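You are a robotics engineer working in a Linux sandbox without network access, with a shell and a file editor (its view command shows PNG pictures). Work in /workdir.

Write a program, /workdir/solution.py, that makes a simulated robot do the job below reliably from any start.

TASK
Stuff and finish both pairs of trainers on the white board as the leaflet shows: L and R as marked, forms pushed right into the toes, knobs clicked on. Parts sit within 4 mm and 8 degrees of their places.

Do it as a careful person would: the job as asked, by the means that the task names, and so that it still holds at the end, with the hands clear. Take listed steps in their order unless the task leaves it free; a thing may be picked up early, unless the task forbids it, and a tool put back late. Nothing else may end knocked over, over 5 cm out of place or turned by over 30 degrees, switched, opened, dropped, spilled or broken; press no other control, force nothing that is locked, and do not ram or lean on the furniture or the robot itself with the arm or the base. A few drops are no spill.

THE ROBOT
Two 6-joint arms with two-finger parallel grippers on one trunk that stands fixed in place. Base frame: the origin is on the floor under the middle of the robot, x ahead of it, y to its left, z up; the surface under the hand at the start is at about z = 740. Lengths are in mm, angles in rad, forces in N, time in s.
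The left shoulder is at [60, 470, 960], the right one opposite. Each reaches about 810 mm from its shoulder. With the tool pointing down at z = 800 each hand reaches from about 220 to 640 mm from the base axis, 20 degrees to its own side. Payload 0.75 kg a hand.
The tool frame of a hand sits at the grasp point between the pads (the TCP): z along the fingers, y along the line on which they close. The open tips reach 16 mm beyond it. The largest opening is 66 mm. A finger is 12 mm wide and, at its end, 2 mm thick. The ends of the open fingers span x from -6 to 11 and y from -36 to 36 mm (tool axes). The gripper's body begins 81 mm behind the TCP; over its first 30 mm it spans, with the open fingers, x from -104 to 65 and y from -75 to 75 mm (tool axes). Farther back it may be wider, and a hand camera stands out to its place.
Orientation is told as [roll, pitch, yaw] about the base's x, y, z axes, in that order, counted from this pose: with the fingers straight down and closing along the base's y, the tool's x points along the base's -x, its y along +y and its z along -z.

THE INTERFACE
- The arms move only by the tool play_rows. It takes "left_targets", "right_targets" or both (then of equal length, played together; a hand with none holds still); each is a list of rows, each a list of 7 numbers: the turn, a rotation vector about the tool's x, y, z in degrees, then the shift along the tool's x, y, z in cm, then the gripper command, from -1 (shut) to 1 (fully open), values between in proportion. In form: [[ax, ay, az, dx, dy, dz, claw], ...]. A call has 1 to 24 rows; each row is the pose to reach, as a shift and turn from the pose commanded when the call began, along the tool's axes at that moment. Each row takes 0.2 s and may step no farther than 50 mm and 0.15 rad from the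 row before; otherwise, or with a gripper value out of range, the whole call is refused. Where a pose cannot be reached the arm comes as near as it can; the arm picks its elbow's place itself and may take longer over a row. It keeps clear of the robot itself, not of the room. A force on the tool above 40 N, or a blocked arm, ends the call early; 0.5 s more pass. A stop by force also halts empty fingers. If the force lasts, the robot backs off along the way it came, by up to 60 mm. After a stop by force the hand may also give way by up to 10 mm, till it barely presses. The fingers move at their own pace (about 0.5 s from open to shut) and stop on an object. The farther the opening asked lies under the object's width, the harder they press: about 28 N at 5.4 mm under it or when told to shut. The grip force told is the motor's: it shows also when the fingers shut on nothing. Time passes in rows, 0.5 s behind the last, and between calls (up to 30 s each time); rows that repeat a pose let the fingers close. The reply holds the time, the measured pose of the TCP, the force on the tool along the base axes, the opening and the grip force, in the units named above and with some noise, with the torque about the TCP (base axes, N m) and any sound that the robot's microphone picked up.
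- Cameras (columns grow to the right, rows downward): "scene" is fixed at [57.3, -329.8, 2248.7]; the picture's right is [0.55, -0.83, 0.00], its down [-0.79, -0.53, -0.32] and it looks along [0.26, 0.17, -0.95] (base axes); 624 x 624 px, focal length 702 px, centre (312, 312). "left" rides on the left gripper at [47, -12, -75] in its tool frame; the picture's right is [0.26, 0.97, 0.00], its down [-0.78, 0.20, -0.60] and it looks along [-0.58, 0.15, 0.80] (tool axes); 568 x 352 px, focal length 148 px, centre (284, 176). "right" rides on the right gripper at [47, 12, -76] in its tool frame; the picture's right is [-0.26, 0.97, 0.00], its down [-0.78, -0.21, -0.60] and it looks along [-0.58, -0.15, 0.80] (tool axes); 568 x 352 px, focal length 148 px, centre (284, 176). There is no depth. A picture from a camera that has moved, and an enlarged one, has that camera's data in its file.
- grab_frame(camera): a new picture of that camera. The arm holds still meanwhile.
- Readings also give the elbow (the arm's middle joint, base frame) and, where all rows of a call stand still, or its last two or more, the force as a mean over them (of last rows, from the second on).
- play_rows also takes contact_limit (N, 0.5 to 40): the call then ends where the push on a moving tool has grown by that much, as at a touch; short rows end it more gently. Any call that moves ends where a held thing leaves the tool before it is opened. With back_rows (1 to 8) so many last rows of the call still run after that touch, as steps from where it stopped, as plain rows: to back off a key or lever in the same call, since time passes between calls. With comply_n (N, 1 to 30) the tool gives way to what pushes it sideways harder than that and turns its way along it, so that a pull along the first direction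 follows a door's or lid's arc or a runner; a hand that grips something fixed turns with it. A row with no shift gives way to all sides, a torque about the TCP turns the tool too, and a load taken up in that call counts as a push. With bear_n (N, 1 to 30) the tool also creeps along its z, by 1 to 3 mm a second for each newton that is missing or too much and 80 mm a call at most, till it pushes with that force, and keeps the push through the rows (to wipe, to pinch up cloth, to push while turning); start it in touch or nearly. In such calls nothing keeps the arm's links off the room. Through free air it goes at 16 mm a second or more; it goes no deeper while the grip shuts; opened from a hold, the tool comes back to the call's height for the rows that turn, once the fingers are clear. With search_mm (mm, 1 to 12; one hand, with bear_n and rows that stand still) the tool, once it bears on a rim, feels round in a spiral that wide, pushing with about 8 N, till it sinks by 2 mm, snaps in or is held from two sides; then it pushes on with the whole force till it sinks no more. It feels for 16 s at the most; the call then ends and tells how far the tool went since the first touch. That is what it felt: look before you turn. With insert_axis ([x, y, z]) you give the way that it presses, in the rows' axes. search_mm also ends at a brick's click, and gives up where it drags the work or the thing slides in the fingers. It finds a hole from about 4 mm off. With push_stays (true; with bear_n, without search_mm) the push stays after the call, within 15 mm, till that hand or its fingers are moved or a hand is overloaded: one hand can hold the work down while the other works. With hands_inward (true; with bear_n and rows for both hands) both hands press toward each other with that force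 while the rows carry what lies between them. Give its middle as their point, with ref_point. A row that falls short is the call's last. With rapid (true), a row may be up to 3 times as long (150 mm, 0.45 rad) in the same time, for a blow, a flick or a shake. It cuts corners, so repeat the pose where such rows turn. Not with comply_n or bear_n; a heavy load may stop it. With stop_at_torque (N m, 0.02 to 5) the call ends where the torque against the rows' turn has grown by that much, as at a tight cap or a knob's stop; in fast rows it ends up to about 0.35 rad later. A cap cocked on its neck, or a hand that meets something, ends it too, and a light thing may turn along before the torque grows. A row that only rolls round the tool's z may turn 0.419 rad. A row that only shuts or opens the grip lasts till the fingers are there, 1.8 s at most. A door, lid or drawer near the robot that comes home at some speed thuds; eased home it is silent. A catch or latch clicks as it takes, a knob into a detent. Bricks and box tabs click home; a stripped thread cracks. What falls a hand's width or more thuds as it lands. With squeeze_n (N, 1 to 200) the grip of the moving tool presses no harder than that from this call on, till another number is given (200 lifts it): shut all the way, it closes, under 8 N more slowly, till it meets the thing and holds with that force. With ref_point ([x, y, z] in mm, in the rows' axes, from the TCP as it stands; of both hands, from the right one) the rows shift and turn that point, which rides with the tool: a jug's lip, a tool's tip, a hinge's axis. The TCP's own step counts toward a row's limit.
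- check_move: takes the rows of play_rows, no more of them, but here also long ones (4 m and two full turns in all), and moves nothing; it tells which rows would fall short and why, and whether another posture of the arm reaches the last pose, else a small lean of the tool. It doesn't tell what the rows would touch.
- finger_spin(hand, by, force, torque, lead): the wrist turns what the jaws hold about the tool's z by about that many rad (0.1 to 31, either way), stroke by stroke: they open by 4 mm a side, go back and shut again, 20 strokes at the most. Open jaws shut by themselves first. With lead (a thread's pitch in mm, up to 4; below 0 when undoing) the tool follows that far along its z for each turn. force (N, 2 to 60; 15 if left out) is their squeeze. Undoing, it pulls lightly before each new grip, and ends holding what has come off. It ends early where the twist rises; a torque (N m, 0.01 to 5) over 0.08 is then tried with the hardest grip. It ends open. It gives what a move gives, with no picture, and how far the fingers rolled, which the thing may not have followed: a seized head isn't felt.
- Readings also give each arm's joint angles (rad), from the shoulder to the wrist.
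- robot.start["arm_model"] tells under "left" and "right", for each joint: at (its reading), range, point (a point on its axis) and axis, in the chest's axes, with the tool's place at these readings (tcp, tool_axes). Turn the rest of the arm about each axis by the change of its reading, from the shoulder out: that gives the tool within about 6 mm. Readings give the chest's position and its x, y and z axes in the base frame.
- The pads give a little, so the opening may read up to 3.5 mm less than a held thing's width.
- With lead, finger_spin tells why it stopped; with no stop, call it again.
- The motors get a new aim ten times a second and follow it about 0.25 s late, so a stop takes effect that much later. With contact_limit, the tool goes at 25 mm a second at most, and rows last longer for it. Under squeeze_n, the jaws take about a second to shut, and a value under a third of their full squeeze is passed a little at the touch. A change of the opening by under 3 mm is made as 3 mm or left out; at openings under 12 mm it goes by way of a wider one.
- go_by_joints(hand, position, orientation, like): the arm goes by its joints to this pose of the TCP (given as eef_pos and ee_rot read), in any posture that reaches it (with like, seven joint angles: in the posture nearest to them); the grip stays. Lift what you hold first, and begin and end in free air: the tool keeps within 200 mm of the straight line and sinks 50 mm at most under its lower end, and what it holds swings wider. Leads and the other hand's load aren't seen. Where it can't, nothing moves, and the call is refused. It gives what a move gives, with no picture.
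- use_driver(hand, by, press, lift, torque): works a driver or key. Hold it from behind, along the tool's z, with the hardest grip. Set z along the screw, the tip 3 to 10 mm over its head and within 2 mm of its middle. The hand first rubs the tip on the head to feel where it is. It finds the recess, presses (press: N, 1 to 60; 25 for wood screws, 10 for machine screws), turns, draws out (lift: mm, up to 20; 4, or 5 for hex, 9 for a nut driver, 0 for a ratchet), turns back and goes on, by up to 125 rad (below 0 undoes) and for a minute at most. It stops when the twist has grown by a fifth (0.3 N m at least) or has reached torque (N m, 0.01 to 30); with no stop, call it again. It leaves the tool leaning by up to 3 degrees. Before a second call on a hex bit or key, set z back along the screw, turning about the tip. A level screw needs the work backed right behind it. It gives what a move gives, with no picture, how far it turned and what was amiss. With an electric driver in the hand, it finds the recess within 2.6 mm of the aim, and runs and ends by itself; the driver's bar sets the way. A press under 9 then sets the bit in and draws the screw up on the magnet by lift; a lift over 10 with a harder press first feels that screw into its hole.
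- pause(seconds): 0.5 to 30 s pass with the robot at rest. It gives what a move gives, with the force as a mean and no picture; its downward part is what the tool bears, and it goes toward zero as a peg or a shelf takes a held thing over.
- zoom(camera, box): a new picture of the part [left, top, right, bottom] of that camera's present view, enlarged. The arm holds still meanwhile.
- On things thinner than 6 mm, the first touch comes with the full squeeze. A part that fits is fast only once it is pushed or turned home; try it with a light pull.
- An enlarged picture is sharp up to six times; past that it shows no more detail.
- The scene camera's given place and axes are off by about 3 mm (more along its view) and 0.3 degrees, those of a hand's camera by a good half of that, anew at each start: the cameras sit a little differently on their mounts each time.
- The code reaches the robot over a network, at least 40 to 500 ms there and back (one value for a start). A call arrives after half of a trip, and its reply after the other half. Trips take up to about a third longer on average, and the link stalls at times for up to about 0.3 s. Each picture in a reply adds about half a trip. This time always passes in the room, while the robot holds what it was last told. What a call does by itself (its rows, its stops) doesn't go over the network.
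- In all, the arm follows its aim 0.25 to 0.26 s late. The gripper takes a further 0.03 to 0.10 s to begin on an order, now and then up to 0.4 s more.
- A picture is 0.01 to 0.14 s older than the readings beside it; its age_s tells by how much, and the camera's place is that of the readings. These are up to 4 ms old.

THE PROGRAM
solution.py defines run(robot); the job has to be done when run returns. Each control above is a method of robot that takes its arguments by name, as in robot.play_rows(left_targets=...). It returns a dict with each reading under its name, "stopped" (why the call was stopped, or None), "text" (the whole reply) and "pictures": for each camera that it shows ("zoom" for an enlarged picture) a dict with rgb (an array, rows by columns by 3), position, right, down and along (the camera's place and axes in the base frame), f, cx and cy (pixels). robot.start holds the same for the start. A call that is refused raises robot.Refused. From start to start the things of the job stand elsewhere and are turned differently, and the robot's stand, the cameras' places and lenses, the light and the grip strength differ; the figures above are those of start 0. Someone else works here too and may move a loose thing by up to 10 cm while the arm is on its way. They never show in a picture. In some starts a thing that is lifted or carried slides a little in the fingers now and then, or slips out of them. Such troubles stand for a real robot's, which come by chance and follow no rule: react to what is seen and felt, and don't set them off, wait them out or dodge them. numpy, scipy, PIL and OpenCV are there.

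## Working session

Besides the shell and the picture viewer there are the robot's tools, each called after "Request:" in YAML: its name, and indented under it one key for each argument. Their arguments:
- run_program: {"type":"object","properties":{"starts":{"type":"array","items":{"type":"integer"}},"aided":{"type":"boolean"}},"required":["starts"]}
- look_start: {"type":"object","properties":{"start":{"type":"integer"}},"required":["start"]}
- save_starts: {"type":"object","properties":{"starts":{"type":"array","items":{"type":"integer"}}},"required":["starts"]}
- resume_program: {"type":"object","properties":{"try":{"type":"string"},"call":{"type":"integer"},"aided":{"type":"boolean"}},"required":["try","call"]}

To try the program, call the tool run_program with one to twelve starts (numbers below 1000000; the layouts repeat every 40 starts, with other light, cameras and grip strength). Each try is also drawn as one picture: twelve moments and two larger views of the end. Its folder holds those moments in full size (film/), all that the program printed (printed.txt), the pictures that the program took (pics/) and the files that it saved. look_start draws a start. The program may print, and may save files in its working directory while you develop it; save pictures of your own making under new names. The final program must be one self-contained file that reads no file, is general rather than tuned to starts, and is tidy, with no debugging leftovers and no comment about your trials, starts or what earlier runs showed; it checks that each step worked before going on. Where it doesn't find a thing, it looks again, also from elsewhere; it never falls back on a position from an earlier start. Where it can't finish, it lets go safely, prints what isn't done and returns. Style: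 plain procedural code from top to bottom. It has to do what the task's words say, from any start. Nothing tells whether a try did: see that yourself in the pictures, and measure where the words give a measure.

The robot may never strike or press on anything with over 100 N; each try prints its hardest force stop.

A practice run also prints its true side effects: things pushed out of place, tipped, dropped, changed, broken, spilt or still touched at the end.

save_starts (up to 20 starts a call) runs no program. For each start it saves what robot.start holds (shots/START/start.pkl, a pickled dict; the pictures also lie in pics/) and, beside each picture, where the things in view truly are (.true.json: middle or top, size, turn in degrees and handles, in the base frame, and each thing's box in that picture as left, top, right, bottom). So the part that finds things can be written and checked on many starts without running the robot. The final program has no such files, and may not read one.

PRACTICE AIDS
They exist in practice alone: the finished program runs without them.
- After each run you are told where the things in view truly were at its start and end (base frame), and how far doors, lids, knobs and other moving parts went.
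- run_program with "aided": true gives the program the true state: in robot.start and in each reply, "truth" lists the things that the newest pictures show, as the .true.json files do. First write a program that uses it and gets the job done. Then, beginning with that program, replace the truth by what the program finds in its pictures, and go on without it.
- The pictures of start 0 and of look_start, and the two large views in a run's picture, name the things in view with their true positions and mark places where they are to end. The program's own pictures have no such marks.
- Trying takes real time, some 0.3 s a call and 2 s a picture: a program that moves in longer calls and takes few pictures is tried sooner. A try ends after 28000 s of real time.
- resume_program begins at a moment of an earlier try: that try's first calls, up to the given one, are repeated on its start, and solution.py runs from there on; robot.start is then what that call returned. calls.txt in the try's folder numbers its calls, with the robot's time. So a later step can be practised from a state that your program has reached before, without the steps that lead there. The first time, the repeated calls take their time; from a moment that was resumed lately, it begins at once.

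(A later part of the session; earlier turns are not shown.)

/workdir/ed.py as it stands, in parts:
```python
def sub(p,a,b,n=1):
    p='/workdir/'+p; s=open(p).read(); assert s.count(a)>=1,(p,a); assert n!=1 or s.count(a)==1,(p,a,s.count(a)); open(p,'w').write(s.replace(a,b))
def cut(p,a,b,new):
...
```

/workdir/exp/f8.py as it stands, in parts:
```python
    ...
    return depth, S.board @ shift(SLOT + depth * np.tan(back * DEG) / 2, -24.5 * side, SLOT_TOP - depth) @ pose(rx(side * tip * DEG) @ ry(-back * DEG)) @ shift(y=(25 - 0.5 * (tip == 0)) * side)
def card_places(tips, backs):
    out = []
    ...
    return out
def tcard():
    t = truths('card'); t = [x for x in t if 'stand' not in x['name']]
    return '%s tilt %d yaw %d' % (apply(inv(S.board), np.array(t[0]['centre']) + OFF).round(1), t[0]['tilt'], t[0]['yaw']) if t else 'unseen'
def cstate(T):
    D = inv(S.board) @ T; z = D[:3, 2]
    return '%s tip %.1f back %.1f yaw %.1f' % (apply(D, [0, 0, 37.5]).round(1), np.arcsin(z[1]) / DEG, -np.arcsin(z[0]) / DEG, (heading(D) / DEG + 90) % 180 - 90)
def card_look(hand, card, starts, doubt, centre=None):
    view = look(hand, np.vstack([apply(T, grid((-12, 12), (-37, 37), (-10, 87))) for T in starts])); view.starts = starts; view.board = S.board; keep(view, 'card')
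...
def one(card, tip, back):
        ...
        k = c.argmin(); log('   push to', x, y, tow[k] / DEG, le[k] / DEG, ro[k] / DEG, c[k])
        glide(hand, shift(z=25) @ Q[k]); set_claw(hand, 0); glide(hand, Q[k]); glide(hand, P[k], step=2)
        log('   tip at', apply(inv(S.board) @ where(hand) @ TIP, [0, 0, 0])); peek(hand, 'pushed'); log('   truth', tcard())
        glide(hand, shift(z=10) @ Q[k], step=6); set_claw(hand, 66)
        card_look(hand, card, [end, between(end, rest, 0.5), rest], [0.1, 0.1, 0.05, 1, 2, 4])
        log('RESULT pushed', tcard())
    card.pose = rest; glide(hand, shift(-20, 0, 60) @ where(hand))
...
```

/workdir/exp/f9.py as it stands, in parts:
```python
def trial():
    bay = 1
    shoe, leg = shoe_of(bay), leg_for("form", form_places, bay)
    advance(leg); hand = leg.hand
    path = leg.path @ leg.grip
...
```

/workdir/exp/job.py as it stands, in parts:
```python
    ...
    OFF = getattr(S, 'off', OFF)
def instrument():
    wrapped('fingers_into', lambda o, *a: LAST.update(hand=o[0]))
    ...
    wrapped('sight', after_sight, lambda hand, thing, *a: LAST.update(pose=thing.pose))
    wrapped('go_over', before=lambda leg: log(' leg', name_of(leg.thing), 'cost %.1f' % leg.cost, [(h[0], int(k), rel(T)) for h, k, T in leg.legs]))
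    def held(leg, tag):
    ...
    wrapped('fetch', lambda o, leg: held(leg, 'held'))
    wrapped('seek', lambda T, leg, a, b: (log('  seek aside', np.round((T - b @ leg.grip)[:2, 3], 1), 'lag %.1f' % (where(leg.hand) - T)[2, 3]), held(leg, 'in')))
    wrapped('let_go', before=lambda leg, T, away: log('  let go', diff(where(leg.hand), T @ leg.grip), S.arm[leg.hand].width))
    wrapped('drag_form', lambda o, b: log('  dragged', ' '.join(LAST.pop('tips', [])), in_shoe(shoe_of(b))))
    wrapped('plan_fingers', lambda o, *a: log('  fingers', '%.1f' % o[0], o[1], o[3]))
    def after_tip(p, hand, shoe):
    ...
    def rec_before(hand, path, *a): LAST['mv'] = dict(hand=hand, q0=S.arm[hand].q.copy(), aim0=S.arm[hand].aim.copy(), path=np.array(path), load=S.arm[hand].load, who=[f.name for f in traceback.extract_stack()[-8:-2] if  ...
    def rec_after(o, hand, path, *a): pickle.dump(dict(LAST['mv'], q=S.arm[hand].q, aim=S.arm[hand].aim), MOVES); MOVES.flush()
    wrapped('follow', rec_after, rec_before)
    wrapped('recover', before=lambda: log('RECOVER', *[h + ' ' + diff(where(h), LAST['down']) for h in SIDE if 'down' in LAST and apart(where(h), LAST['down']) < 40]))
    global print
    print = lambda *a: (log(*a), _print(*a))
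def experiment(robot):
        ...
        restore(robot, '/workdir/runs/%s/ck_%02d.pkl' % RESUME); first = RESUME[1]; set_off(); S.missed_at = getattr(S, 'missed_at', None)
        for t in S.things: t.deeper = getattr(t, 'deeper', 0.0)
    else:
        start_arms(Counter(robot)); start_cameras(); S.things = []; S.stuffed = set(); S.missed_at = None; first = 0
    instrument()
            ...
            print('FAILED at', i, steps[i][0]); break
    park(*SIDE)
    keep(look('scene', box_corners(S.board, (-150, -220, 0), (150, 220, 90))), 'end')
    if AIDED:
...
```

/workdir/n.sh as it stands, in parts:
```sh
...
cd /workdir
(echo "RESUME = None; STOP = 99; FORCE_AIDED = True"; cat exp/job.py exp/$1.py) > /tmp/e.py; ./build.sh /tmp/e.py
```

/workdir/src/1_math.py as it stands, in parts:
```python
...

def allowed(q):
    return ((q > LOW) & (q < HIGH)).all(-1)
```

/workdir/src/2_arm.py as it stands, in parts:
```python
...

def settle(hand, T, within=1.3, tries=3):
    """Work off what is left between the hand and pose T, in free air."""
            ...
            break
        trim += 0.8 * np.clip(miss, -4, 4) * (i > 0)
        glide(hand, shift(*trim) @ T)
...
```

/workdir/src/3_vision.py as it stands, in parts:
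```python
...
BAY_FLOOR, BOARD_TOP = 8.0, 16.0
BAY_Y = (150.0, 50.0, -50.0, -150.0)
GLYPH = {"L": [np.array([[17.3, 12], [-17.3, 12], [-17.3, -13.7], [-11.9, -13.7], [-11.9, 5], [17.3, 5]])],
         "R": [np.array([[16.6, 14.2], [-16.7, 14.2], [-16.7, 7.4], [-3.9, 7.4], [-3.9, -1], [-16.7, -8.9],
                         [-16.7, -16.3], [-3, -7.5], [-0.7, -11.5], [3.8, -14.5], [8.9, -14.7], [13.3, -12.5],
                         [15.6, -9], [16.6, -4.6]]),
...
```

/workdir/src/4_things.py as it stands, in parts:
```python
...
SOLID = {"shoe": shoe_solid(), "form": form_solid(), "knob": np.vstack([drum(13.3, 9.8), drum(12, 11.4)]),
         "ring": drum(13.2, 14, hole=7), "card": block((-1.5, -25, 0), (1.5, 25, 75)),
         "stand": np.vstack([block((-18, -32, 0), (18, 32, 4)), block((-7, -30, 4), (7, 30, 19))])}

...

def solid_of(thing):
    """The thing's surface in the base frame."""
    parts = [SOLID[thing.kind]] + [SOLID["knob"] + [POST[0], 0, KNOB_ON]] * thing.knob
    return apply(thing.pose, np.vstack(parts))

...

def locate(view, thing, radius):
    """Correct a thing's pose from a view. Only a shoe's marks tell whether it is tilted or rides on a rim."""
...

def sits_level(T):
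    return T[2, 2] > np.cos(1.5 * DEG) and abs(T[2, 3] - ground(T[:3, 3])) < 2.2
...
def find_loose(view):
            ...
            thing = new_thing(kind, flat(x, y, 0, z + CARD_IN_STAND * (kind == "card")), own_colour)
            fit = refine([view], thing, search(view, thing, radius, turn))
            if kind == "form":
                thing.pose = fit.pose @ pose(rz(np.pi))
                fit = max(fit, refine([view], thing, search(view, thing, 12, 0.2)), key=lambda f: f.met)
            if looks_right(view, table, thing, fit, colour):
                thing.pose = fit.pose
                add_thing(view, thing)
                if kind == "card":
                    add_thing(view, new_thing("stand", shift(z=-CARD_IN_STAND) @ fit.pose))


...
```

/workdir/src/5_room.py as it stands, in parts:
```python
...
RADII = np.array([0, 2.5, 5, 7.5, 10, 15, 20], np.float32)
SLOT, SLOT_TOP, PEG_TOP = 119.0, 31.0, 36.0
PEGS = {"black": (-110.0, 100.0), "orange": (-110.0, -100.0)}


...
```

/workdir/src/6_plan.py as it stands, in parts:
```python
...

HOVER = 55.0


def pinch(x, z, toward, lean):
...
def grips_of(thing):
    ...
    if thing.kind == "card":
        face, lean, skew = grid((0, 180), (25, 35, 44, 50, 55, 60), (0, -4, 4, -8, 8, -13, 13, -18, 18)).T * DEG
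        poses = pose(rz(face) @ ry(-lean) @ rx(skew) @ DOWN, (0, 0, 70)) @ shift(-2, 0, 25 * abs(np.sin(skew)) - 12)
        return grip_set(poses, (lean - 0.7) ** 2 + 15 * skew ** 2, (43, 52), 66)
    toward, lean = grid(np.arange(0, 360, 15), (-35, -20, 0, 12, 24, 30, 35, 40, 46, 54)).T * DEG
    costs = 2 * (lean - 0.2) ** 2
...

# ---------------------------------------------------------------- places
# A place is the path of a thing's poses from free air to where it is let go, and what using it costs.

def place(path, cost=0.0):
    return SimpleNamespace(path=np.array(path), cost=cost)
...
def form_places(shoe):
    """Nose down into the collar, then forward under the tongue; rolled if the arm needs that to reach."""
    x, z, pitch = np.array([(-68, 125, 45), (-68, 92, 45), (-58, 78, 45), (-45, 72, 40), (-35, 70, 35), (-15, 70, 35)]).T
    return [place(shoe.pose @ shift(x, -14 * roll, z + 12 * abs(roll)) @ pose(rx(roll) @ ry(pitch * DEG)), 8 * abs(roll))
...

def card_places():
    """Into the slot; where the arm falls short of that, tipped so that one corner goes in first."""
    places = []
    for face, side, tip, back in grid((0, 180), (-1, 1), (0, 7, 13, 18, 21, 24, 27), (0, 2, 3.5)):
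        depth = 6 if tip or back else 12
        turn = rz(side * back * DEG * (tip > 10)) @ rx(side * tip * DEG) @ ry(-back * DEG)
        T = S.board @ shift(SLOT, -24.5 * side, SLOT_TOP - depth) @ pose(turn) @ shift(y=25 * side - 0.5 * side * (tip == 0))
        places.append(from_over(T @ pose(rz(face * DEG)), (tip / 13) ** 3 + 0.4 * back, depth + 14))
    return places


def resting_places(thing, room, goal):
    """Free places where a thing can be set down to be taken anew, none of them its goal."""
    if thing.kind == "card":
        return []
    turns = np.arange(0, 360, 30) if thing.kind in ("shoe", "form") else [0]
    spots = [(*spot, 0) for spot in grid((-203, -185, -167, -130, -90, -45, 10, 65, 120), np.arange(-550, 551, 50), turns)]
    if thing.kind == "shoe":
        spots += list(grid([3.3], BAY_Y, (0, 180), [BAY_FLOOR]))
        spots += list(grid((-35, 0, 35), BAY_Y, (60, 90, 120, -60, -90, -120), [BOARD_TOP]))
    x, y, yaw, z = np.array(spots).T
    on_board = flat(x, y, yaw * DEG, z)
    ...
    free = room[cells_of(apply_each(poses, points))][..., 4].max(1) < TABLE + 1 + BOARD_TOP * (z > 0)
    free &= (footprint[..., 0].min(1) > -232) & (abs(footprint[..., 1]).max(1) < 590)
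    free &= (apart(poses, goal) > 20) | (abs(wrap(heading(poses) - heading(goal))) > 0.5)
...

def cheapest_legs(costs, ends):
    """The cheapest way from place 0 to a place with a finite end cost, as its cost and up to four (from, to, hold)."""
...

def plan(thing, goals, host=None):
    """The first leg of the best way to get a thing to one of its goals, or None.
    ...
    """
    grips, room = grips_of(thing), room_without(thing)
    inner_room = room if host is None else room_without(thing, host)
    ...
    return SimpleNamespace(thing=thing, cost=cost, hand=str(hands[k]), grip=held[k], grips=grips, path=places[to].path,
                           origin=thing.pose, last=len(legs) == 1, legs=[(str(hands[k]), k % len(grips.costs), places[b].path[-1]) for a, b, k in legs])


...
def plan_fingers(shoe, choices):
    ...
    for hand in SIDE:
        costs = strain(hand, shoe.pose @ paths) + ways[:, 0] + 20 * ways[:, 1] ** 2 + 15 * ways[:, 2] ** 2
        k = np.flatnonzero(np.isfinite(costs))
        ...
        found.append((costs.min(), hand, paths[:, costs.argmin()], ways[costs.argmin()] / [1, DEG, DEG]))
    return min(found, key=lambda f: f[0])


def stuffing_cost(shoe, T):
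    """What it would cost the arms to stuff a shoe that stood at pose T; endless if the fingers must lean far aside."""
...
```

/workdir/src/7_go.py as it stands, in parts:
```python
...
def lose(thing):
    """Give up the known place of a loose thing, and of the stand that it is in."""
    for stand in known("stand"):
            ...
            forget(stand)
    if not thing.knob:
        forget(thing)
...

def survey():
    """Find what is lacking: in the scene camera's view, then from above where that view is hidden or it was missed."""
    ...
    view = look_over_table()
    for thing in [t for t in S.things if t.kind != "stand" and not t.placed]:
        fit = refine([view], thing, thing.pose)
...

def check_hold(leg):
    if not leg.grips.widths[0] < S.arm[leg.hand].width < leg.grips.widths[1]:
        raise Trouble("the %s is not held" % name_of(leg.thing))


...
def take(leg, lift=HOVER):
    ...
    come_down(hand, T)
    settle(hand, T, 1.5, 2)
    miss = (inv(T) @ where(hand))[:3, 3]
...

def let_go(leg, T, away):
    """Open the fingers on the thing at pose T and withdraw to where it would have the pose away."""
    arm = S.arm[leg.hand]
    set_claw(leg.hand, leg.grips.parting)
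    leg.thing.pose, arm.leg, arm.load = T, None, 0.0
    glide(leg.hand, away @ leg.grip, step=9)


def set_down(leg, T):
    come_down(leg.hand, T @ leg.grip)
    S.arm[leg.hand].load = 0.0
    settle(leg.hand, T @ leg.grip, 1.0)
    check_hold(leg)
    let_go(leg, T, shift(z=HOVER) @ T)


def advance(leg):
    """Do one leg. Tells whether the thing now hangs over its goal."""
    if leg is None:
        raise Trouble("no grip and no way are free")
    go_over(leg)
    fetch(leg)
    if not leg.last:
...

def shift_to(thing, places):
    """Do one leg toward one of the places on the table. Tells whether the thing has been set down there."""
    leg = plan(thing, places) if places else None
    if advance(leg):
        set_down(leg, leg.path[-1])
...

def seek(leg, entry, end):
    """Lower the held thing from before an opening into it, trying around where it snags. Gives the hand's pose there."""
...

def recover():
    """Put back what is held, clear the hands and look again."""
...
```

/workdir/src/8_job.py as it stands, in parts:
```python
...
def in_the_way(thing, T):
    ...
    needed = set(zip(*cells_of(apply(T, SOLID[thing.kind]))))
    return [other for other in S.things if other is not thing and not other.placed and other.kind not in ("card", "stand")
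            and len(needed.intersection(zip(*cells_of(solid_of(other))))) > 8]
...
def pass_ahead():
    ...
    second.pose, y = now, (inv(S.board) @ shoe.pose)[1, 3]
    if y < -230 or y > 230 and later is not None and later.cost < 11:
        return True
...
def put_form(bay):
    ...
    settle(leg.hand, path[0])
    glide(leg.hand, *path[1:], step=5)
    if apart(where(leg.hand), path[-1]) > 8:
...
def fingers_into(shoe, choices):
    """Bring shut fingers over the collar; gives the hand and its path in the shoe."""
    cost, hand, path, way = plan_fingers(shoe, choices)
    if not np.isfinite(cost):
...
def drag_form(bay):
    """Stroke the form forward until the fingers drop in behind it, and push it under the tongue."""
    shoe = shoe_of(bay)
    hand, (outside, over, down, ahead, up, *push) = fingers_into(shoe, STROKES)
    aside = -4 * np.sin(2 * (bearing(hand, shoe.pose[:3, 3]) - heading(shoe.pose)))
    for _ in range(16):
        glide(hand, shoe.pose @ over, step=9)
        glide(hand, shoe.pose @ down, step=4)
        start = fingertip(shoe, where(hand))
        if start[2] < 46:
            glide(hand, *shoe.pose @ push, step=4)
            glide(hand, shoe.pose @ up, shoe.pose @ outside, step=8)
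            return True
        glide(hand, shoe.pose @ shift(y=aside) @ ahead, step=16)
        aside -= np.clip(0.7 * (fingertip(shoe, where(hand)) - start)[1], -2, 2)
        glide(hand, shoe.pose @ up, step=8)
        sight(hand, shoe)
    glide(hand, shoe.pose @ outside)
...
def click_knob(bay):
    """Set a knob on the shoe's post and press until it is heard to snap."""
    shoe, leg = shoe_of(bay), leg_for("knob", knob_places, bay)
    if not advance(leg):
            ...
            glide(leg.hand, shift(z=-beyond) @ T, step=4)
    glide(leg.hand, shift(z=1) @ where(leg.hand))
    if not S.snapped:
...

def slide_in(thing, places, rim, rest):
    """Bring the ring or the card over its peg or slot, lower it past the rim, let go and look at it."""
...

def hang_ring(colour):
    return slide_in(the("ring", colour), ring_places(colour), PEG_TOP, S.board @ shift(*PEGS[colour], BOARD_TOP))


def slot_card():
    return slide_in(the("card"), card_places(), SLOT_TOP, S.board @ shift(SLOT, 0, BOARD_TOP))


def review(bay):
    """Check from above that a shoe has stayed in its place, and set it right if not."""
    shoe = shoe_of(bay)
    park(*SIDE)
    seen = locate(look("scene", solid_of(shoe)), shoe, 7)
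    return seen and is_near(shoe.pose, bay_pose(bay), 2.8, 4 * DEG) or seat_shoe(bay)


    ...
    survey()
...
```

```bash
cd /workdir && cp -r src bak/src_5 && cat > /tmp/edit1.py <<'EOF'
exec(open('/workdir/ed.py').read())
M='src/1_math.py'
sub(M,'''def allowed(q):
    return ((q > LOW) & (q < HIGH)).all(-1)''','''def allowed(q, excess=0.0):
    return ((q > LOW - excess) & (q < HIGH + excess)).all(-1)''')
sub(A,'def settle(hand, T, within=1.3, tries=3):','''def press(hand, *poses, step):
    """Glide where the hand is meant to meet something. The caller checks how far it got."""
    try:
        glide(hand, *poses, step=step)
    except Trouble as trouble:
        print("While pressing,", trouble)


def settle(hand, T, within=1.5, tries=4):''')
sub(A,'trim += 0.8 *','trim += 0.5 *')
sub(R,'''SLOT, SLOT_TOP, PEG_TOP = 119.0, 31.0, 36.0
PEGS = {"black": (-110.0, 100.0), "orange": (-110.0, -100.0)}
''','')
sub(V,'''BAY_Y = (150.0, 50.0, -50.0, -150.0)
''','''BAY_Y = (150.0, 50.0, -50.0, -150.0)
SLOT, SLOT_TOP, PEG_TOP = 119.0, 31.0, 36.0
PEGS = {"black": (-110.0, 100.0), "orange": (-110.0, -100.0)}
''')
EOF
python3 /tmp/edit1.py && cat > /tmp/edit2.py <<'EOF'
exec(open('/workdir/ed.py').read())
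sub(T,'''"card": block((-1.5, -25, 0), (1.5, 25, 75)),
         "stand": np.vstack([block((-18, -32, 0), (18, 32, 4)), block((-7, -30, 4), (7, 30, 19))])}''',
'''"card": block((-1.5, -25, 0), (1.5, 25, 75))}
STAND = np.vstack([block((-18, -32, 0), (18, 32, 4)), block((-7, -30, 4), (7, 30, 19))]) - [0, 0, CARD_IN_STAND]''')
sub(T,'''def solid_of(thing):
    """The thing's surface in the base frame."""
    parts = [SOLID[thing.kind]] + [SOLID["knob"] + [POST[0], 0, KNOB_ON]] * thing.knob
''','''def slot_pose():
    return S.board @ shift(SLOT, 0, BOARD_TOP)


def in_stand(thing):
    return thing.kind == "card" and norm((thing.pose - slot_pose())[:2, 3]) > 25


def solid_of(thing):
    """The thing's surface in the base frame, with a shoe's knob or the card's stand."""
    parts = [SOLID[thing.kind]] + [SOLID["knob"] + [POST[0], 0, KNOB_ON]] * thing.knob + [STAND] * int(in_stand(thing))
''')
cut(T,'def locate(view','def sits_level','''def match_card(view, card, radius, turn):
    """The card's best fit. It can lean in its stand and in the slot, and hang in the mouth of the slot."""
    if in_stand(card):
        upright = flat(*card.pose[:2, 3], heading(card.pose), ground(card.pose[:3, 3]) + CARD_IN_STAND)
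        down, starts = search(view, new_thing("card", upright), radius, turn), []
    else:
        down = slot_pose()
        own = card.pose @ pose(rz(np.pi * (card.pose[1, 1] < 0)))
        starts = [own, between(own, down, 0.5), down @ shift(z=10) @ pose(ry(-19 * DEG))]
    starts += [down @ pose(ry(lean * DEG)) for lean in (0, -4.5, 4.5)]
    return max((refine([view], card, T, 0.05, 2) for T in starts), key=lambda fit: fit.met)


def locate(view, thing, radius):
    """Correct a thing's pose from a view. A shoe's marks tell whether it is tilted or rides on a rim."""
    shoe, turn = thing.kind == "shoe", 0.02 * radius * (thing.kind not in ("knob", "ring"))
    if thing.kind == "card":
        fit = match_card(view, thing, radius, turn)
    else:
        fit = refine([view], thing, search(view, thing, radius, turn), *((0.05, 4) if shoe else (0.004, 0.3)))
    if fits(fit) and (thing.kind == "card" or shoe and not sits_level(fit.pose)):
        thing.pose = fit.pose
    elif fits(fit):
        level = flat(*fit.pose[:2, 3], heading(fit.pose), ground(fit.pose[:3, 3]) if shoe else thing.pose[2, 3])
        thing.pose = refine([view], thing, level, 1e-4, 0.01).pose
    return fits(fit)


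''')
sub(T,'''            fit = refine([view], thing, search(view, thing, radius, turn))
            if kind == "form":
                thing.pose = fit.pose @ pose(rz(np.pi))
                fit = max(fit, refine([view], thing, search(view, thing, 12, 0.2)), key=lambda f: f.met)
''','''            fit = refine([view], thing, search(view, thing, radius, turn))
            if kind == "form":
                thing.pose = fit.pose @ pose(rz(np.pi))
                fit = max(fit, refine([view], thing, search(view, thing, 12, 0.2)), key=lambda f: f.met)
            if kind == "card" and not fits(fit):
                thing.pose = fit.pose
                fit = match_card(view, thing, 8, 0.2)
''')
sub(T,'''                if kind == "card":
                    add_thing(view, new_thing("stand", shift(z=-CARD_IN_STAND) @ fit.pose))
''','')
EOF
python3 /tmp/edit2.py && cat > /tmp/edit3.py <<'EOF'
exec(open('/workdir/ed.py').read())
cut(P,'''        face, lean, skew = grid((0, 180), (25, 35''','''    toward, lean = grid(np.arange(0, 360, 15)''','''        face, lean, skew = grid((0, 180), (25, *range(32, 61, 4)), (0, -6, 6, -12, 12, -17, 17, -21, 21)).T * DEG
        s = np.sin(skew)
        poses = pose(rz(face) @ ry(-lean) @ rx(skew) @ DOWN, (0, 0, 71.5)) @ shift(-2, -4 * s, 25 * abs(s) - 11)
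        return grip_set(poses, (lean - 0.7) ** 2 + (6 / np.tan(lean) ** 2 + 8) * skew ** 2, (43, 55), 66, 58)
''')
sub(P,'''

# ---------------------------------------------------------------- places
''','''

def stand_grips():
    """Grips on the card's stand, the fingers reaching down on both sides of the card."""
    toward, lean = grid((90, 270), (-20, -10, 0, 12, 24, 35)).T * DEG
    return grip_set(pinch(0, 2, toward, lean), 2 * lean ** 2, (10, 18), 34)


# ---------------------------------------------------------------- places
''')
sub(P,'(-35, 70, 35), (-15, 70, 35)','(-35, 71, 35), (-15, 73, 35)')
cut(P,'def card_places','def resting_places','''def card_places():
    """Into the slot; where the arm falls short of that, tipped and leaning back with one corner in first."""
    places = []
    for face, side, tip, back in grid((0, 180), (-1, 1), (0, 4, 7, 10, 12, 14), range(0, 19, 3)):
        depth = min(12 - 0.4 * tip, 2 + 60 / max(back, 1))
        corner = S.board @ shift(SLOT + depth * np.tan(back * DEG) / 2, (0.1 * tip - 25) * side, SLOT_TOP - depth)
        T = corner @ pose(rx(side * tip * DEG) @ ry(-back * DEG)) @ shift(y=25 * side) @ pose(rz(face * DEG))
        places.append(from_over(T, (tip / 8) ** 3 + (back / 8) ** 2, depth + 16))
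    return places


def stand_poses(card, T):
    """Free poses on the table for the card in its stand, too near to pose T to be out of place."""
    turn, x, y = grid((0, -20, 20), (0, -12, 12), (-28, 28)).T
    poses = flat(T[0, 3] + x, T[1, 3] + y, heading(T) + turn * DEG, TABLE + CARD_IN_STAND)
    footprint = apply_each(poses, STAND[::5])
    free = room_without(card)[cells_of(footprint)][..., 3].max(1) < TABLE + 1
    return poses[free & (apply(inv(S.board), footprint)[..., 0].min(1) > TABLE_EDGE)]


''')
sub(P,'footprint[..., 0].min(1) > -232','footprint[..., 0].min(1) > TABLE_EDGE')
sub(P,'HOVER = 55.0\n','HOVER = 55.0\nTABLE_EDGE = -232.0\n')
sub(P,'''def cheapest_legs(''','''def path_costs(hand, room, paths, opening):
    costs = strain(hand, paths)
    k = np.flatnonzero(np.isfinite(costs))
    costs[k] += crowding(hand_clearance(room, hand, paths[:, k], opening).min(0))
    return costs


def cheapest_legs(''')
sub(P,'def plan(thing, goals, host=None):','def plan(thing, goals, host=None, grips=None):')
sub(P,'grips, room = grips_of(thing), room_without(thing)','grips, room = grips or grips_of(thing), room_without(thing)')
sub(P,''', last=len(legs) == 1, legs=[(str(hands[k]), k % len(grips.costs), places[b].path[-1]) for a, b, k in legs])
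''',''', last=len(legs) == 1)


def card_cost(card, T):
    """What it would cost the arms to bring the card from pose T into the slot."""
    now, card.pose = card.pose, T
    leg = plan(card, card_places())
    card.pose = now
    return np.inf if leg is None else leg.cost


def plan_nudge(card):
    """The cost, the hand and its poses that best push the card upright where it leans back in the slot."""
    x, y, _ = apply(inv(S.board) @ card.pose, [0, 0, 66])
    short, toward, lean = grid((3, 5, 7, 9), (20, 30, 40), (44, 52, 60)).T
    room, found = room_without(card), []
    for hand, side in SIDE.items():
        fingers = tool((0, y - 16 * side, 86), side * toward * DEG, lean * DEG) @ inv(TIP)
        paths = S.board @ np.array([shift(x - 14, 0, 45) @ fingers, shift(x - 14, 0, 8) @ fingers, shift(SLOT - short) @ fingers])
        costs = path_costs(hand, room, paths, 0) + short
        found.append((costs.min(), hand, paths[:, costs.argmin()]))
    return min(found, key=lambda f: f[0])
''')
cut(P,'''        costs = strain(hand, shoe.pose @ paths) + ways''','''    return min(found, key=lambda f: f[0])


def stuffing_cost''','''        costs = path_costs(hand, room, shoe.pose @ paths, 0) + ways[:, 0] + 20 * ways[:, 1] ** 2 + 15 * ways[:, 2] ** 2
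        found.append((costs.min(), hand, paths[:, costs.argmin()]))
''')
EOF
python3 /tmp/edit3.py && cat > /tmp/edit4.py <<'EOF'
exec(open('/workdir/ed.py').read())
cut(G,'''    """Give up the known place of a loose''','''    if not thing.knob:''','''    """Give up the known place of a loose thing."""
''')
sub(G,'if t.kind != "stand" and not t.placed]','if not t.placed]')
sub(G,'''def check_hold(leg):
    if not leg.grips.widths[0] < S.arm[leg.hand].width < leg.grips.widths[1]:
        raise Trouble("the %s is not held" % name_of(leg.thing))
''','''def holds(leg):
    return leg.grips.widths[0] < S.arm[leg.hand].width < leg.grips.widths[1]


def check_hold(leg):
    if not holds(leg):
        raise Trouble("the %s is not held well" % name_of(leg.thing))


def measure_grip(leg):
    """Correct the grip by how the held thing shows in the hand's camera."""
    hand, thing = leg.hand, leg.thing
    T = where(hand) @ inv(leg.grip)
    view = look(hand, apply(T, np.vstack([SOLID[thing.kind] + 12, SOLID[thing.kind] - 12])))
    fit = align([view], lambda view, T: edges_of(thing, view, T), T, [0.06] * 3 + [3] * 3, (16, 11, 8, 5, 4, 3), view.hand[:3, 3])
    if fits(fit):
        leg.grip = inv(fit.pose) @ view.hand
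''')
sub(G,'settle(hand, T, 1.5, 2)','settle(hand, T, 2.2, 3)')
sub(G,'''    set_claw(hand, 0)
    check_hold(leg)
''','''    set_claw(hand, 0)
    if not holds(leg):
        let_go(leg, thing.pose, shift(z=HOVER) @ thing.pose)
        raise Trouble("the fingers miss the %s" % name_of(thing))
''')
cut(G,'def let_go(','def advance','''def let_go(leg, T, away):
    """Open the fingers on the thing at pose T and withdraw to where it would have the pose away."""
    hand, arm = leg.hand, S.arm[leg.hand]
    leg.thing.pose, arm.leg, arm.load = T, None, 0.0
    set_claw(hand, leg.grips.parting)
    for _ in range(4):
        if arm.width < leg.grips.parting - 3:
            # The fingers have spread against something and would take it along.
            set_claw(hand, leg.grips.widths[0])
            glide(hand, shift(z=4) @ where(hand))
            set_claw(hand, leg.grips.parting)
    glide(hand, away @ leg.grip, step=9)


def set_down(leg, T):
    come_down(leg.hand, T @ leg.grip)
    S.arm[leg.hand].load = 0.0
    settle(leg.hand, T @ leg.grip, 1.0, 3)
    let_go(leg, T, shift(z=HOVER) @ T)


''')
cut(G,'def shift_to(','    if advance(leg):','''def shift_to(thing, places, grips=None):
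    """Do one leg toward one of the places on the table. Tells whether the thing has been set down there."""
    leg = plan(thing, places, grips=grips) if places else None
''')
s=open('/workdir/'+G).read(); i=s.index('def seek(')
open('/workdir/'+G,'w').write(s[:i]+'''def seek(leg, end, depth):
    """Lower the held thing by depth to its end pose, trying around where it snags. Gives the hand's pose there or None."""
    hand, angle = leg.hand, np.arange(19) * 2.4
    for aside in shift(*(1.5 * np.sqrt(np.arange(19)) * [np.cos(angle), np.sin(angle)])):
        T = aside @ end @ leg.grip
        if holds(leg) and allowed(joints_for(hand, np.array([shift(z=depth) @ T, T])), 0.01).all():
            glide(hand, shift(z=depth) @ T, step=8)
            settle(hand, shift(z=depth) @ T, 1.0)
            press(hand, shift(z=-1.5) @ T, step=3)
            if holds(leg) and where(hand)[2, 3] < T[2, 3] + 3:
                return T
    return None


def lower_into(leg, end, rim):
    """Lower the held thing from just over a rim to its end pose. Gives the hand's pose there."""
    T = seek(leg, end, rim + 4 - apply(end, SOLID[leg.thing.kind])[:, 2].min())
    if T is None:
        raise Trouble("the %s does not go in" % name_of(leg.thing))
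    return T


def put_back(leg):
    """Return the held thing to where it was taken."""
    over = shift(z=HOVER) @ leg.origin
    reach(leg.hand, over @ leg.grip)
    if leg.thing.kind == "card" and seek(leg, leg.origin, 19) is not None:
        let_go(leg, leg.origin, over)
    else:
        set_down(leg, leg.origin)


def clear_hands():
    """Leave nothing in the hands and take them out of the way."""
    for arm in S.arm.values():
        if arm.leg is not None and arm.width > 4:
            put_back(arm.leg)
        elif arm.leg is not None:
            lose(arm.leg.thing)
            arm.leg, arm.load = None, 0.0
    park(*SIDE)
    return True
''')
sub(G,'''    park(*SIDE)
    view = look_over_table()''','''    clear_hands()
    view = look_over_table()''')
EOF
python3 /tmp/edit4.py && cat > /tmp/edit5.py <<'EOF'
exec(open('/workdir/ed.py').read())
sub(J,'other.kind not in ("card", "stand")','other.kind != "card"')
sub(J,'later.cost < 11','later.cost < 6')
sub(J,'''    shoe, leg = shoe_of(bay), leg_for("form", form_places, bay)
''','''    if bay in S.stuffed:
        return True
    shoe, leg = shoe_of(bay), leg_for("form", form_places, bay)
''')
sub(J,'glide(leg.hand, *path[1:], step=5)','press(leg.hand, *path[1:], step=5)')
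sub(J,'cost, hand, path, way = plan_fingers','cost, hand, path = plan_fingers')
cut(J,'''    shoe, leg = shoe_of(bay), leg_for("knob"''','''    glide(leg.hand, shift(z=1) @ where''','''    shoe = shoe_of(bay)
    if shoe.knob:
        return True
    leg = leg_for("knob", knob_places, bay)
    if not advance(leg):
        return False
    end = inv(shoe.pose) @ leg.path[-1]
    sight(leg.hand, shoe, 4)
    end = shoe.pose @ end
    S.snapped = False
    T = lower_into(leg, shift(z=1) @ end, apply(shoe.pose, POST)[2] + 0.4)
    for beyond in (22, 30, 38, 46):
        if not S.snapped:
            press(leg.hand, shift(z=-beyond) @ T, step=4)
''')
sub(J,'    glide(leg.hand, shift(z=1) @ where(leg.hand))','    press(leg.hand, shift(z=1) @ where(leg.hand), step=12)')
cut(J,'def slide_in(','def review(','''def hang_ring(colour):
    """Lower a ring over its peg, let go and look at it."""
    ring, rest = the("ring", colour), S.board @ shift(*PEGS[colour], BOARD_TOP)
    ring.placed = apart(ring.pose, rest) < 6
    if not ring.placed:
        leg = plan(ring, ring_places(colour))
        if advance(leg):
            lower_into(leg, leg.path[-1], TABLE + PEG_TOP)
            let_go(leg, rest, leg.path[0])
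            confirm(leg.hand, ring)
    return ring.placed


def ease_stand():
    """Shift the card's stand a little if the card cannot be taken well with a grip that also reaches the slot."""
    card = the("card")
    S.stand_was = card.pose if S.stand_was is None else S.stand_was
    cost = card_cost(card, card.pose)
    if cost < 7 or not in_stand(card):
        return True
    spots = [from_over(T, card_cost(card, T)) for T in stand_poses(card, S.stand_was)]
    spots = [spot for spot in spots if spot.cost < cost - 2]
    return not spots or plan(card, spots, grips=stand_grips()) is None or shift_to(card, spots, stand_grips())


def put_card(card):
    """Lower the card into the slot. A tipped one is slid to the end wall, so that it drops in when let go."""
    places = card_places()
    leg = plan(card, places)
    if not advance(leg):
        return
    hand = leg.hand
    measure_grip(leg)
    paths = np.stack([spot.path for spot in places], 1)
    costs = path_costs(hand, room_without(card), paths @ leg.grip, leg.grips.parting) + [spot.cost for spot in places]
    if not np.isfinite(costs.min()):
        raise Trouble("the card does not reach the slot as it is held")
    over, end = paths[:, costs.argmin()]
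    glide(hand, over @ leg.grip)
    lower_into(leg, end, TABLE + SLOT_TOP)
    swing = np.clip(0.1 * end[1, 2], -0.006, 0.006)
    press(hand, nudge(np.r_[0, 0, swing, 0, 0, 0], shoulder(hand)) @ where(hand), step=2)
    let_go(leg, where(hand) @ inv(leg.grip), over)


def nudge_card(card):
    """Push the card upright with shut fingers."""
    cost, hand, (over, behind, pushed) = plan_nudge(card)
    if not np.isfinite(cost):
        raise Trouble("no hand gets behind the card")
    reach(hand, over, 0)
    glide(hand, behind)
    press(hand, pushed, step=2)
    glide(hand, behind, over, step=6)


def slot_card():
    """Look at the card if it is at the slot, and put it in or help it down as needed."""
    card = the("card")
    if not in_stand(card):
        toward, lean, back = grid((-30, -15, 0, 15, 30), (35, 45, 55), (80, 110, 140)).T
        hand = go_to_look(slot_pose() @ tool((0, 0, 75), toward * DEG, lean * DEG) @ shift(z=-back), back / 60)
        if hand is None:
            raise Trouble("no hand gets a view of the slot")
        confirm(hand, card)
    in_slot = inv(slot_pose()) @ card.pose
    card.placed = not in_stand(card) and in_slot[2, 3] < 4 and in_slot[2, 2] > np.cos(7.5 * DEG)
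    if not card.placed:
        (nudge_card if in_slot[0, 2] < -7 * DEG and not in_stand(card) else put_card)(card)
    return card.placed


''')
sub(J,'''    steps += [("the card in its slot", slot_card)]''','''    steps += [("the card in its slot", step) for step in (ease_stand, slot_card)]''')
sub(J,'                recover()','                survey()')
sub(J,'S.things, S.stuffed, S.missed_at, steps = [], set(), None, list_steps()','S.things, S.stuffed, S.missed_at, S.stand_was = [], set(), None, None\n    steps = list_steps()')
sub(J,'''        steps.pop(0)
    park(*SIDE)''','''        steps.pop(0)
    persist(clear_hands)''')
H='exp/job.py'
sub(H,"""log(' leg', name_of(leg.thing), 'cost %.1f' % leg.cost, [(h[0], int(k), rel(T)) for h, k, T in leg.legs]))""",
"""log(' leg', name_of(leg.thing), 'cost %.1f' % leg.cost, leg.hand, int(np.argmin(abs(leg.grips.poses - leg.grip).sum((1, 2)))), 'to', rel(leg.path[-1]), '' if leg.last else 'REGRIP'))""")
sub(H,"""wrapped('seek', lambda T, leg, a, b: (log('  seek aside', np.round((T - b @ leg.grip)[:2, 3], 1), 'lag %.1f' % (where(leg.hand) - T)[2, 3]), held(leg, 'in')))""",
"""wrapped('seek', lambda T, leg, b, d: (log('  seek FAILED') if T is None else log('  seek aside', np.round((T - b @ leg.grip)[:2, 3], 1), 'lag %.1f' % (where(leg.hand) - T)[2, 3]), held(leg, 'in')))""")
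sub(H,"o[1], o[3]))","o[1]))")
sub(H,"wrapped('recover', before=lambda: log('RECOVER',","wrapped('survey', before=lambda: log('RECOVER',")
sub(H,"aim=S.arm[hand].aim), MOVES)","aim=S.arm[hand].aim, F=S.robot.last.get(hand + '_ft_force'), w=S.arm[hand].width), MOVES)")
sub(H,"""        for t in S.things: t.deeper""","""        S.stand_was = getattr(S, 'stand_was', None); S.things = [t for t in S.things if t.kind != 'stand']
        for t in S.things: t.deeper""")
sub(H,"S.missed_at = None; first = 0","S.missed_at = S.stand_was = None; first = 0")
sub(H,"""    park(*SIDE)
    keep(look('scene', box_corners(S.board""","""    persist(clear_hands)
    keep(look('scene', box_corners(S.board""")
sub(H,"""    global print
""","""    wrapped('measure_grip', lambda o, leg: (keep(LAST['view'], 'grip'), log('  grip', '%d/%d' % (LAST['al'].met, LAST['al'].shown), diff(inv(leg.grip), inv(LAST['grip'])))), lambda leg: LAST.update(grip=leg.grip))
    wrapped('lower_into', before=lambda leg, end, rim: leg.thing.kind == 'card' and log('  card to', cstate(end), 'q', joints_for(leg.hand, end @ leg.grip)))
    wrapped('match_card', lambda f, *a: (LAST.update(fit=f), log('  card seen', cstate(f.pose), '| truth', tcard())))
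    wrapped('nudge_card', before=lambda c: log('  NUDGE'))
    global print
""")
sub(H,"def instrument():","""def tcard():
    t = truths('card') if S.robot.truth else []; t = [x for x in t if 'stand' not in x['name']]
    return '%s tilt %d yaw %d' % (apply(inv(S.board), np.array(t[0]['centre']) + OFF).round(1), t[0]['tilt'], t[0]['yaw']) if t else 'unseen'
def cstate(T):
    D = inv(S.board) @ T; z = D[:3, 2]
    return '%s tip %.1f back %.1f yaw %.1f' % (apply(D, [0, 0, 37.5]).round(1), np.arcsin(z[1]) / DEG, -np.arcsin(z[0]) / DEG, (heading(D) / DEG + 90) % 180 - 90)
def instrument():""")
sub('t23.py',"        if k=='card': S.things.append(new_thing('stand',shift(z=-5)@th.pose))\n","")
EOF
python3 /tmp/edit5.py && ./build.sh && cat t42.py | head -30
```

```text
1997 solution.py
exec(open('/workdir/t23.py').read().split("if __name__")[0])
def finish(s):
    setup(s)
    for i,(c,d) in enumerate(PAIRS):
        sh=of('shoe',c,d)[0]; sh.pose=bay_pose(i); sh.knob=True
    S.things=[t for t in S.things if t.kind not in('form','knob')]
def why(thing,goals):
    g=grips_of(thing); room=room_without(thing)
    for hand in SIDE:
        def ok(spot):
            P=spot.path[:,None]@g.poses; c=strain(hand,P); k=np.isfinite(c)
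            gap=np.full(len(c),-99.); gap[k]=hand_clearance(room,hand,P[1:,k],g.opening).min(0) if k.any() else 0
            return k,gap
        k,gap=ok(from_over(thing.pose)); pick=gap>2.4
        G=[ok(x) for x in goals]; kk=np.any([a for a,b in G],0); gg=np.max([b for a,b in G],0)
        print(' ',hand,'pick reach',k.sum(),'clear',pick.sum(),'best %.1f'%gap.max(),'| goal reach',kk.sum(),'clear',(gg>2.4).sum(),'best %.1f'%gg.max(),'| both',(pick&(gg>2.4)).sum())
if __name__=='__main__':
  for s in (2,17):
    finish(s); r=of('ring','orange')[0]; print(s,rel(r.pose),[ (name_of(t),rel(t.pose)) for t in S.things if t.kind in('card','ring')]); why(r,ring_places('orange'))
  for s in (3,6,14,16,12,18):
    finish(s); S.things=[t for t in S.things if t.kind!='ring']; r=of('card')[0]; print(s,S.board[:2,3].round(),rel(r.pose)); why(r,card_places())
```

```bash
cd /workdir && cat > t70.py <<'EOF'
exec(open("/workdir/inc.py").read()); inc("t42")
def cstate(T):
    D = inv(S.board) @ T; z = D[:3, 2]
    return 'tip %.1f back %.1f' % (np.arcsin(z[1]) / DEG, -np.arcsin(z[0]) / DEG)
for s in [int(a) for a in sys.argv[1:]]:
    finish(s); S.things=[t for t in S.things if t.kind!='ring']; c=of('card')[0]; t0=time.time(); cost=card_cost(c,c.pose); out='%d %s card %s cost %.1f'%(s,S.board[:2,3].round(),rel(c.pose),cost)
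    if cost>=7:
        spots=[from_over(T,card_cost(c,T)) for T in stand_poses(c,c.pose)]; n=len(spots); spots=[p for p in spots if p.cost<cost-2]
        leg=plan(c,spots,grips=stand_grips()) if spots else None
        out+=' | %d/%d spots -> %s'%(len(spots),n,leg and (leg.hand,'%.1f'%leg.cost,rel(leg.path[-1])))
        if leg: c.pose=leg.path[-1]
    leg=plan(c,card_places()); out+=' | %s'%(leg and (leg.hand,'%.1f'%leg.cost,cstate(leg.path[-1]),joints_for(leg.hand,leg.path[-1]@leg.grip)),)
    c.pose=slot_pose()@shift(z=10)@pose(ry(-20*DEG)); cost,hand,path=plan_nudge(c); out+=' | nudge %.1f %s'%(cost,hand)
    toward, lean, back = grid((-30, -15, 0, 15, 30), (35, 45, 55), (80, 110, 140)).T
    P=slot_pose() @ tool((0, 0, 75), toward * DEG, lean * DEG) @ shift(z=-back); room=room_without(floor=100)
    cs=back/60+np.array([strain(hand, P[None]) + crowding(hand_clearance(room, hand, P, 66) - 5) for hand in SIDE]); k=cs.argmin()%len(back)
    print(out,'| look %.1f'%cs.min(),toward[k],lean[k],back[k],'%.0fs'%(time.time()-t0),flush=True)
EOF
(python3 t70.py 0 1 2 3 4 5 6 7 8 9 > /tmp/a.txt 2>&1 &  python3 t70.py 10 11 12 13 14 15 16 17 18 19 > /tmp/b.txt 2>&1; wait); cat /tmp/a.txt /tmp/b.txt
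```

```text
0 [487. -28.] card -181,-184,5@83 cost 3.1 | ('right', '3.1', 'tip -4.0 back -0.0', array([ 0.83,  1.05,  0.79, -0.8 ,  0.8 ,  1.29])) | nudge 3.0 right | look 1.3 -30 45 80 0s
1 [437. -37.] card -169,-165,5@90 cost 3.0 | ('right', '3.0', 'tip 0.0 back -0.0', array([ 0.87,  0.95,  0.94, -0.69,  0.89,  1.22])) | nudge 3.0 left | look 1.3 -30 35 80 1s
2 [487.  68.] card -164,-86,5@104 cost 3.6 | ('left', '3.6', 'tip 4.0 back -0.0', array([ 0.72,  1.01,  0.74, -0.39,  0.95,  0.9 ])) | nudge 3.1 left | look 1.3 -30 35 80 0s
3 [587. -30.] card -174,-164,5@85 cost 12.9 | 0/12 spots -> None | ('right', '12.9', 'tip -11.9 back 9.0', array([ 0.64,  1.21,  0.57, -0.53,  0.42,  1.02])) | nudge 11.3 right | look 1.3 15 55 80 5s
4 [487.  18.] card -175,-180,5@85 cost 3.8 | ('right', '3.8', 'tip -4.0 back -0.0', array([ 0.84,  1.09,  0.78, -0.86,  0.57,  1.34])) | nudge 3.0 left | look 1.3 -30 35 80 0s
5 [537.  66.] card -186,-167,5@95 cost 3.2 | ('left', '3.2', 'tip 0.0 back -0.0', array([ 0.72,  1.07,  0.81, -0.85,  0.62,  1.22])) | nudge 3.0 left | look 1.3 -30 35 80 0s
6 [587.  15.] card -186,-160,5@90 cost inf | 5/14 spots -> ('right', '24.0', '-186,-132,5@110') | ('left', '21.0', 'tip 13.3 back 18.0', array([ 0.66,  1.21,  0.55, -0.42,  0.45,  0.96])) | nudge inf left | look 1.3 -15 55 80 2s
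7 [487.  72.] card -187,-164,5@97 cost 3.1 | ('left', '3.1', 'tip 0.0 back -0.0', array([ 0.75,  1.03,  0.75, -0.52,  0.95,  0.97])) | nudge 3.1 left | look 1.3 -30 35 80 0s
8 [487.  16.] card -187,-171,5@97 cost 3.2 | ('left', '3.2', 'tip 0.0 back -0.0', array([ 0.84,  1.07,  0.81, -0.91,  0.71,  1.34])) | nudge 3.0 left | look 1.3 -30 35 80 0s
9 [487. -86.] card -189,-165,5@90 cost 3.0 | ('right', '3.0', 'tip 0.0 back -0.0', array([ 0.75,  0.94,  0.94, -0.65,  0.81,  1.1 ])) | nudge 3.3 right | look 1.3 -15 45 80 0s
10 [487. 119.] card -167,-156,5@84 cost 3.2 | ('left', '3.2', 'tip 0.0 back -0.0', array([ 0.77,  0.89,  1.17, -1.11,  0.77,  1.55])) | nudge 3.9 left | look 1.3 -30 35 80 0s
11 [437. -40.] card -176,-213,5@86 cost 3.0 | ('right', '3.0', 'tip 0.0 back -0.0', array([ 0.84,  0.99,  0.79, -0.48,  1.02,  1.02])) | nudge 3.0 left | look 1.3 -30 35 80 0s
12 [587.  65.] card -173,-139,5@114 cost 7.2 | 0/12 spots -> None | ('left', '7.2', 'tip 9.9 back 6.0', array([ 0.64,  1.14,  0.69, -0.74,  0.49,  1.19])) | nudge 3.8 left | look 1.3 -30 45 80 3s
13 [537. 115.] card -171,-172,5@91 cost 3.3 | ('left', '3.3', 'tip 0.0 back -0.0', array([ 0.72,  1.06,  0.84, -0.96,  0.81,  1.31])) | nudge 3.3 left | look 1.3 -30 35 80 0s
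14 [587.  23.] card -169,-175,5@90 cost inf | 4/8 spots -> ('right', '19.4', '-181,-147,5@110') | ('left', '16.4', 'tip 9.7 back 15.0', array([ 0.68,  1.22,  0.56, -0.67,  0.44,  1.13])) | nudge inf left | look 1.3 -15 55 80 2s
15 [537.  69.] card -162,-177,5@85 cost 9.1 | 6/6 spots -> ('right', '6.2', '-174,-149,5@85') | ('left', '3.2', 'tip 4.0 back -0.0', array([ 0.73,  1.07,  0.79, -0.88,  0.7 ,  1.29])) | nudge 3.0 left | look 1.3 -30 35 80 2s
16 [587.  12.] card -180,-126,5@73 cost inf | 1/12 spots -> ('right', '33.2', '-192,-98,5@93') | ('left', '30.2', 'tip 13.3 back 18.0', array([ 0.68,  1.2 ,  0.59, -0.64,  0.39,  1.17])) | nudge inf left | look 1.4 -15 55 80 2s
17 [537.  66.] card -186,-146,5@83 cost 3.2 | ('left', '3.2', 'tip 0.0 back -0.0', array([ 0.72,  1.07,  0.8 , -0.85,  0.62,  1.22])) | nudge 3.0 left | look 1.3 -30 35 80 0s
18 [587. -42.] card -161,-144,5@87 cost 10.3 | 0/6 spots -> None | ('right', '10.3', 'tip -9.9 back 6.0', array([ 0.64,  1.2 ,  0.6 , -0.59,  0.42,  1.04])) | nudge 6.2 right | look 1.3 15 55 80 2s
19 [487. 115.] card -169,-167,5@90 cost 3.3 | ('left', '3.3', 'tip 0.0 back -0.0', array([ 0.71,  1.  ,  0.78, -0.51,  1.04,  0.93])) | nudge 3.8 left | look 1.3 -30 35 80 0s
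```

```bash
cd /workdir && cat > t71.py <<'EOF'
exec(open("/workdir/inc.py").read()); inc("t42")
for s in (16,14,3):
    finish(s); S.things=[t for t in S.things if t.kind!='ring']; c=of('card')[0]; c.pose=slot_pose()@shift(z=10)@pose(ry(-20*DEG))
    x, y, _ = apply(inv(S.board) @ c.pose, [0, 0, 66]); room=room_without(c); hand='left' if S.board[1,3]>0 else 'right'; side=SIDE[hand]
    G=grid((3,5,7,9,11,13,15),(20,25,30,35,40),(44,48,52,56,60,64),(-60,-30,0,30,60),(86,90),(16,19)); short,toward,lean,roll,z,dy=G.T
    fingers = shift(0,y-dy*side,z)@tool((0,0,0), side * toward * DEG, lean * DEG,roll*DEG) @ inv(TIP)
    paths = S.board @ np.array([shift(x - 14, 0, 45) @ fingers, shift(x - 14, 0, 8) @ fingers, shift(SLOT - short) @ fingers])
    st=strain(hand,paths); cs=path_costs(hand,room,paths,0)
    print(s,x,y)
    for sh in np.unique(short):
        k=np.flatnonzero(short==sh); b=k[cs[k].argmin()]; k0=k[(roll[k]==0)&(z[k]==86)&(dy[k]==16)]; b0=k0[cs[k0].argmin()]
        print('  ',G[b],'%.1f strain %.1f'%(cs[b],st[b]),'| plain',G[b0,1:3],'%.1f'%cs[b0], 'reach only',np.isfinite(st[k]).sum())
EOF
python3 t71.py
```

```text
16 96.42667054050587 0.0
   [  3  20  44 -60  86  16] inf strain inf | plain [20 44] inf reach only 15
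   [ 5 25 60  0 90 19] 17.7 strain 4.7 | plain [20 44] inf reach only 26
   [ 7 35 56 60 90 19] 7.8 strain 5.3 | plain [20 44] inf reach only 41
   [ 9 35 56  0 90 19] 5.1 strain 4.6 | plain [20 44] inf reach only 82
   [11 35 56  0 90 19] 4.4 strain 3.9 | plain [35 56] 7.3 reach only 120
   [13 35 56  0 90 19] 3.9 strain 3.3 | plain [35 56] 6.7 reach only 145
   [15 40 56  0 90 19] 3.4 strain 2.9 | plain [40 56] 6.1 reach only 160
14 96.42667054050587 0.0
   [ 3 30 56 30 90 19] 4.5 strain 4.2 | plain [35 56] 7.2 reach only 123
   [ 5 30 56  0 90 19] 4.1 strain 3.7 | plain [40 56] 6.5 reach only 150
   [ 7 30 56  0 90 19] 3.6 strain 3.1 | plain [40 56] 5.9 reach only 161
   [ 9 40 56  0 90 19] 3.3 strain 2.9 | plain [40 56] 5.5 reach only 185
   [11 40 56  0 90 19] 2.9 strain 2.5 | plain [35 52] 4.6 reach only 226
   [13 25 56  0 90 19] 2.6 strain 1.8 | plain [35 52] 3.7 reach only 250
   [15 35 52  0 90 19] 2.2 strain 2.2 | plain [35 52] 3.0 reach only 260
3 96.42667054050587 0.0
   [ 3 25 56  0 90 19] 3.4 strain 3.0 | plain [40 56] 5.7 reach only 158
   [ 5 25 56  0 90 19] 3.0 strain 2.5 | plain [40 56] 5.2 reach only 192
   [ 7 25 56  0 90 19] 2.7 strain 2.1 | plain [35 52] 4.2 reach only 227
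   [ 9 25 56  0 90 19] 2.6 strain 1.8 | plain [35 52] 3.4 reach only 239
   [11 35 52  0 90 19] 2.1 strain 2.1 | plain [35 52] 2.7 reach only 245
   [13 30 52  0 90 19] 1.6 strain 1.6 | plain [35 52] 2.2 reach only 258
   [15 30 52  0 90 19] 1.3 strain 1.3 | plain [35 52] 1.8 reach only 290
```

```bash
cd /workdir && python3 - <<'EOF'
exec(open('/workdir/ed.py').read())
sub(P,'short, toward, lean = grid((3, 5, 7, 9), (20, 30, 40), (44, 52, 60)).T','short, toward, lean = grid(range(3, 14, 2), (25, 30, 35, 40), (48, 52, 56)).T')
sub(P,'y - 16 * side, 86)','y - 18 * side, 88)')
EOF
python3 t70.py 6 16 14 3 | cut -d'|' -f1,4-; cat > exp/f9.py <<'EOF'
# card steps with virtual shoes
def trial():
    get_ready(); checkpoint('01'); log('board', S.board[:2, 3])
    S.things = [t for t in S.things if t.kind != 'shoe'] + [t for t in S.things if t.kind == 'shoe']
    for bay in range(4):
        ghost = new_thing('shoe', bay_pose(bay)); ghost.knob = ghost.placed = True; S.things.append(ghost)
    log('RESULT ease', persist(ease_stand)); checkpoint('02')
    log('RESULT slot', persist(slot_card), tcard())
    persist(clear_hands)
EOF
./n.sh f9
```

```text
6 [587.  15.] card -186,-160,5@90 cost inf | nudge 13.1 left | look 1.3 -15 55 80 3s
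16 [587.  12.] card -180,-126,5@73 cost inf | nudge 15.3 left | look 1.4 -15 55 80 2s
14 [587.  23.] card -169,-175,5@90 cost inf | nudge 8.7 left | look 1.3 -15 55 80 2s
3 [587. -30.] card -174,-164,5@85 cost 12.9 | nudge 7.4 right | look 1.3 15 55 80 5s
2183 solution.py
```

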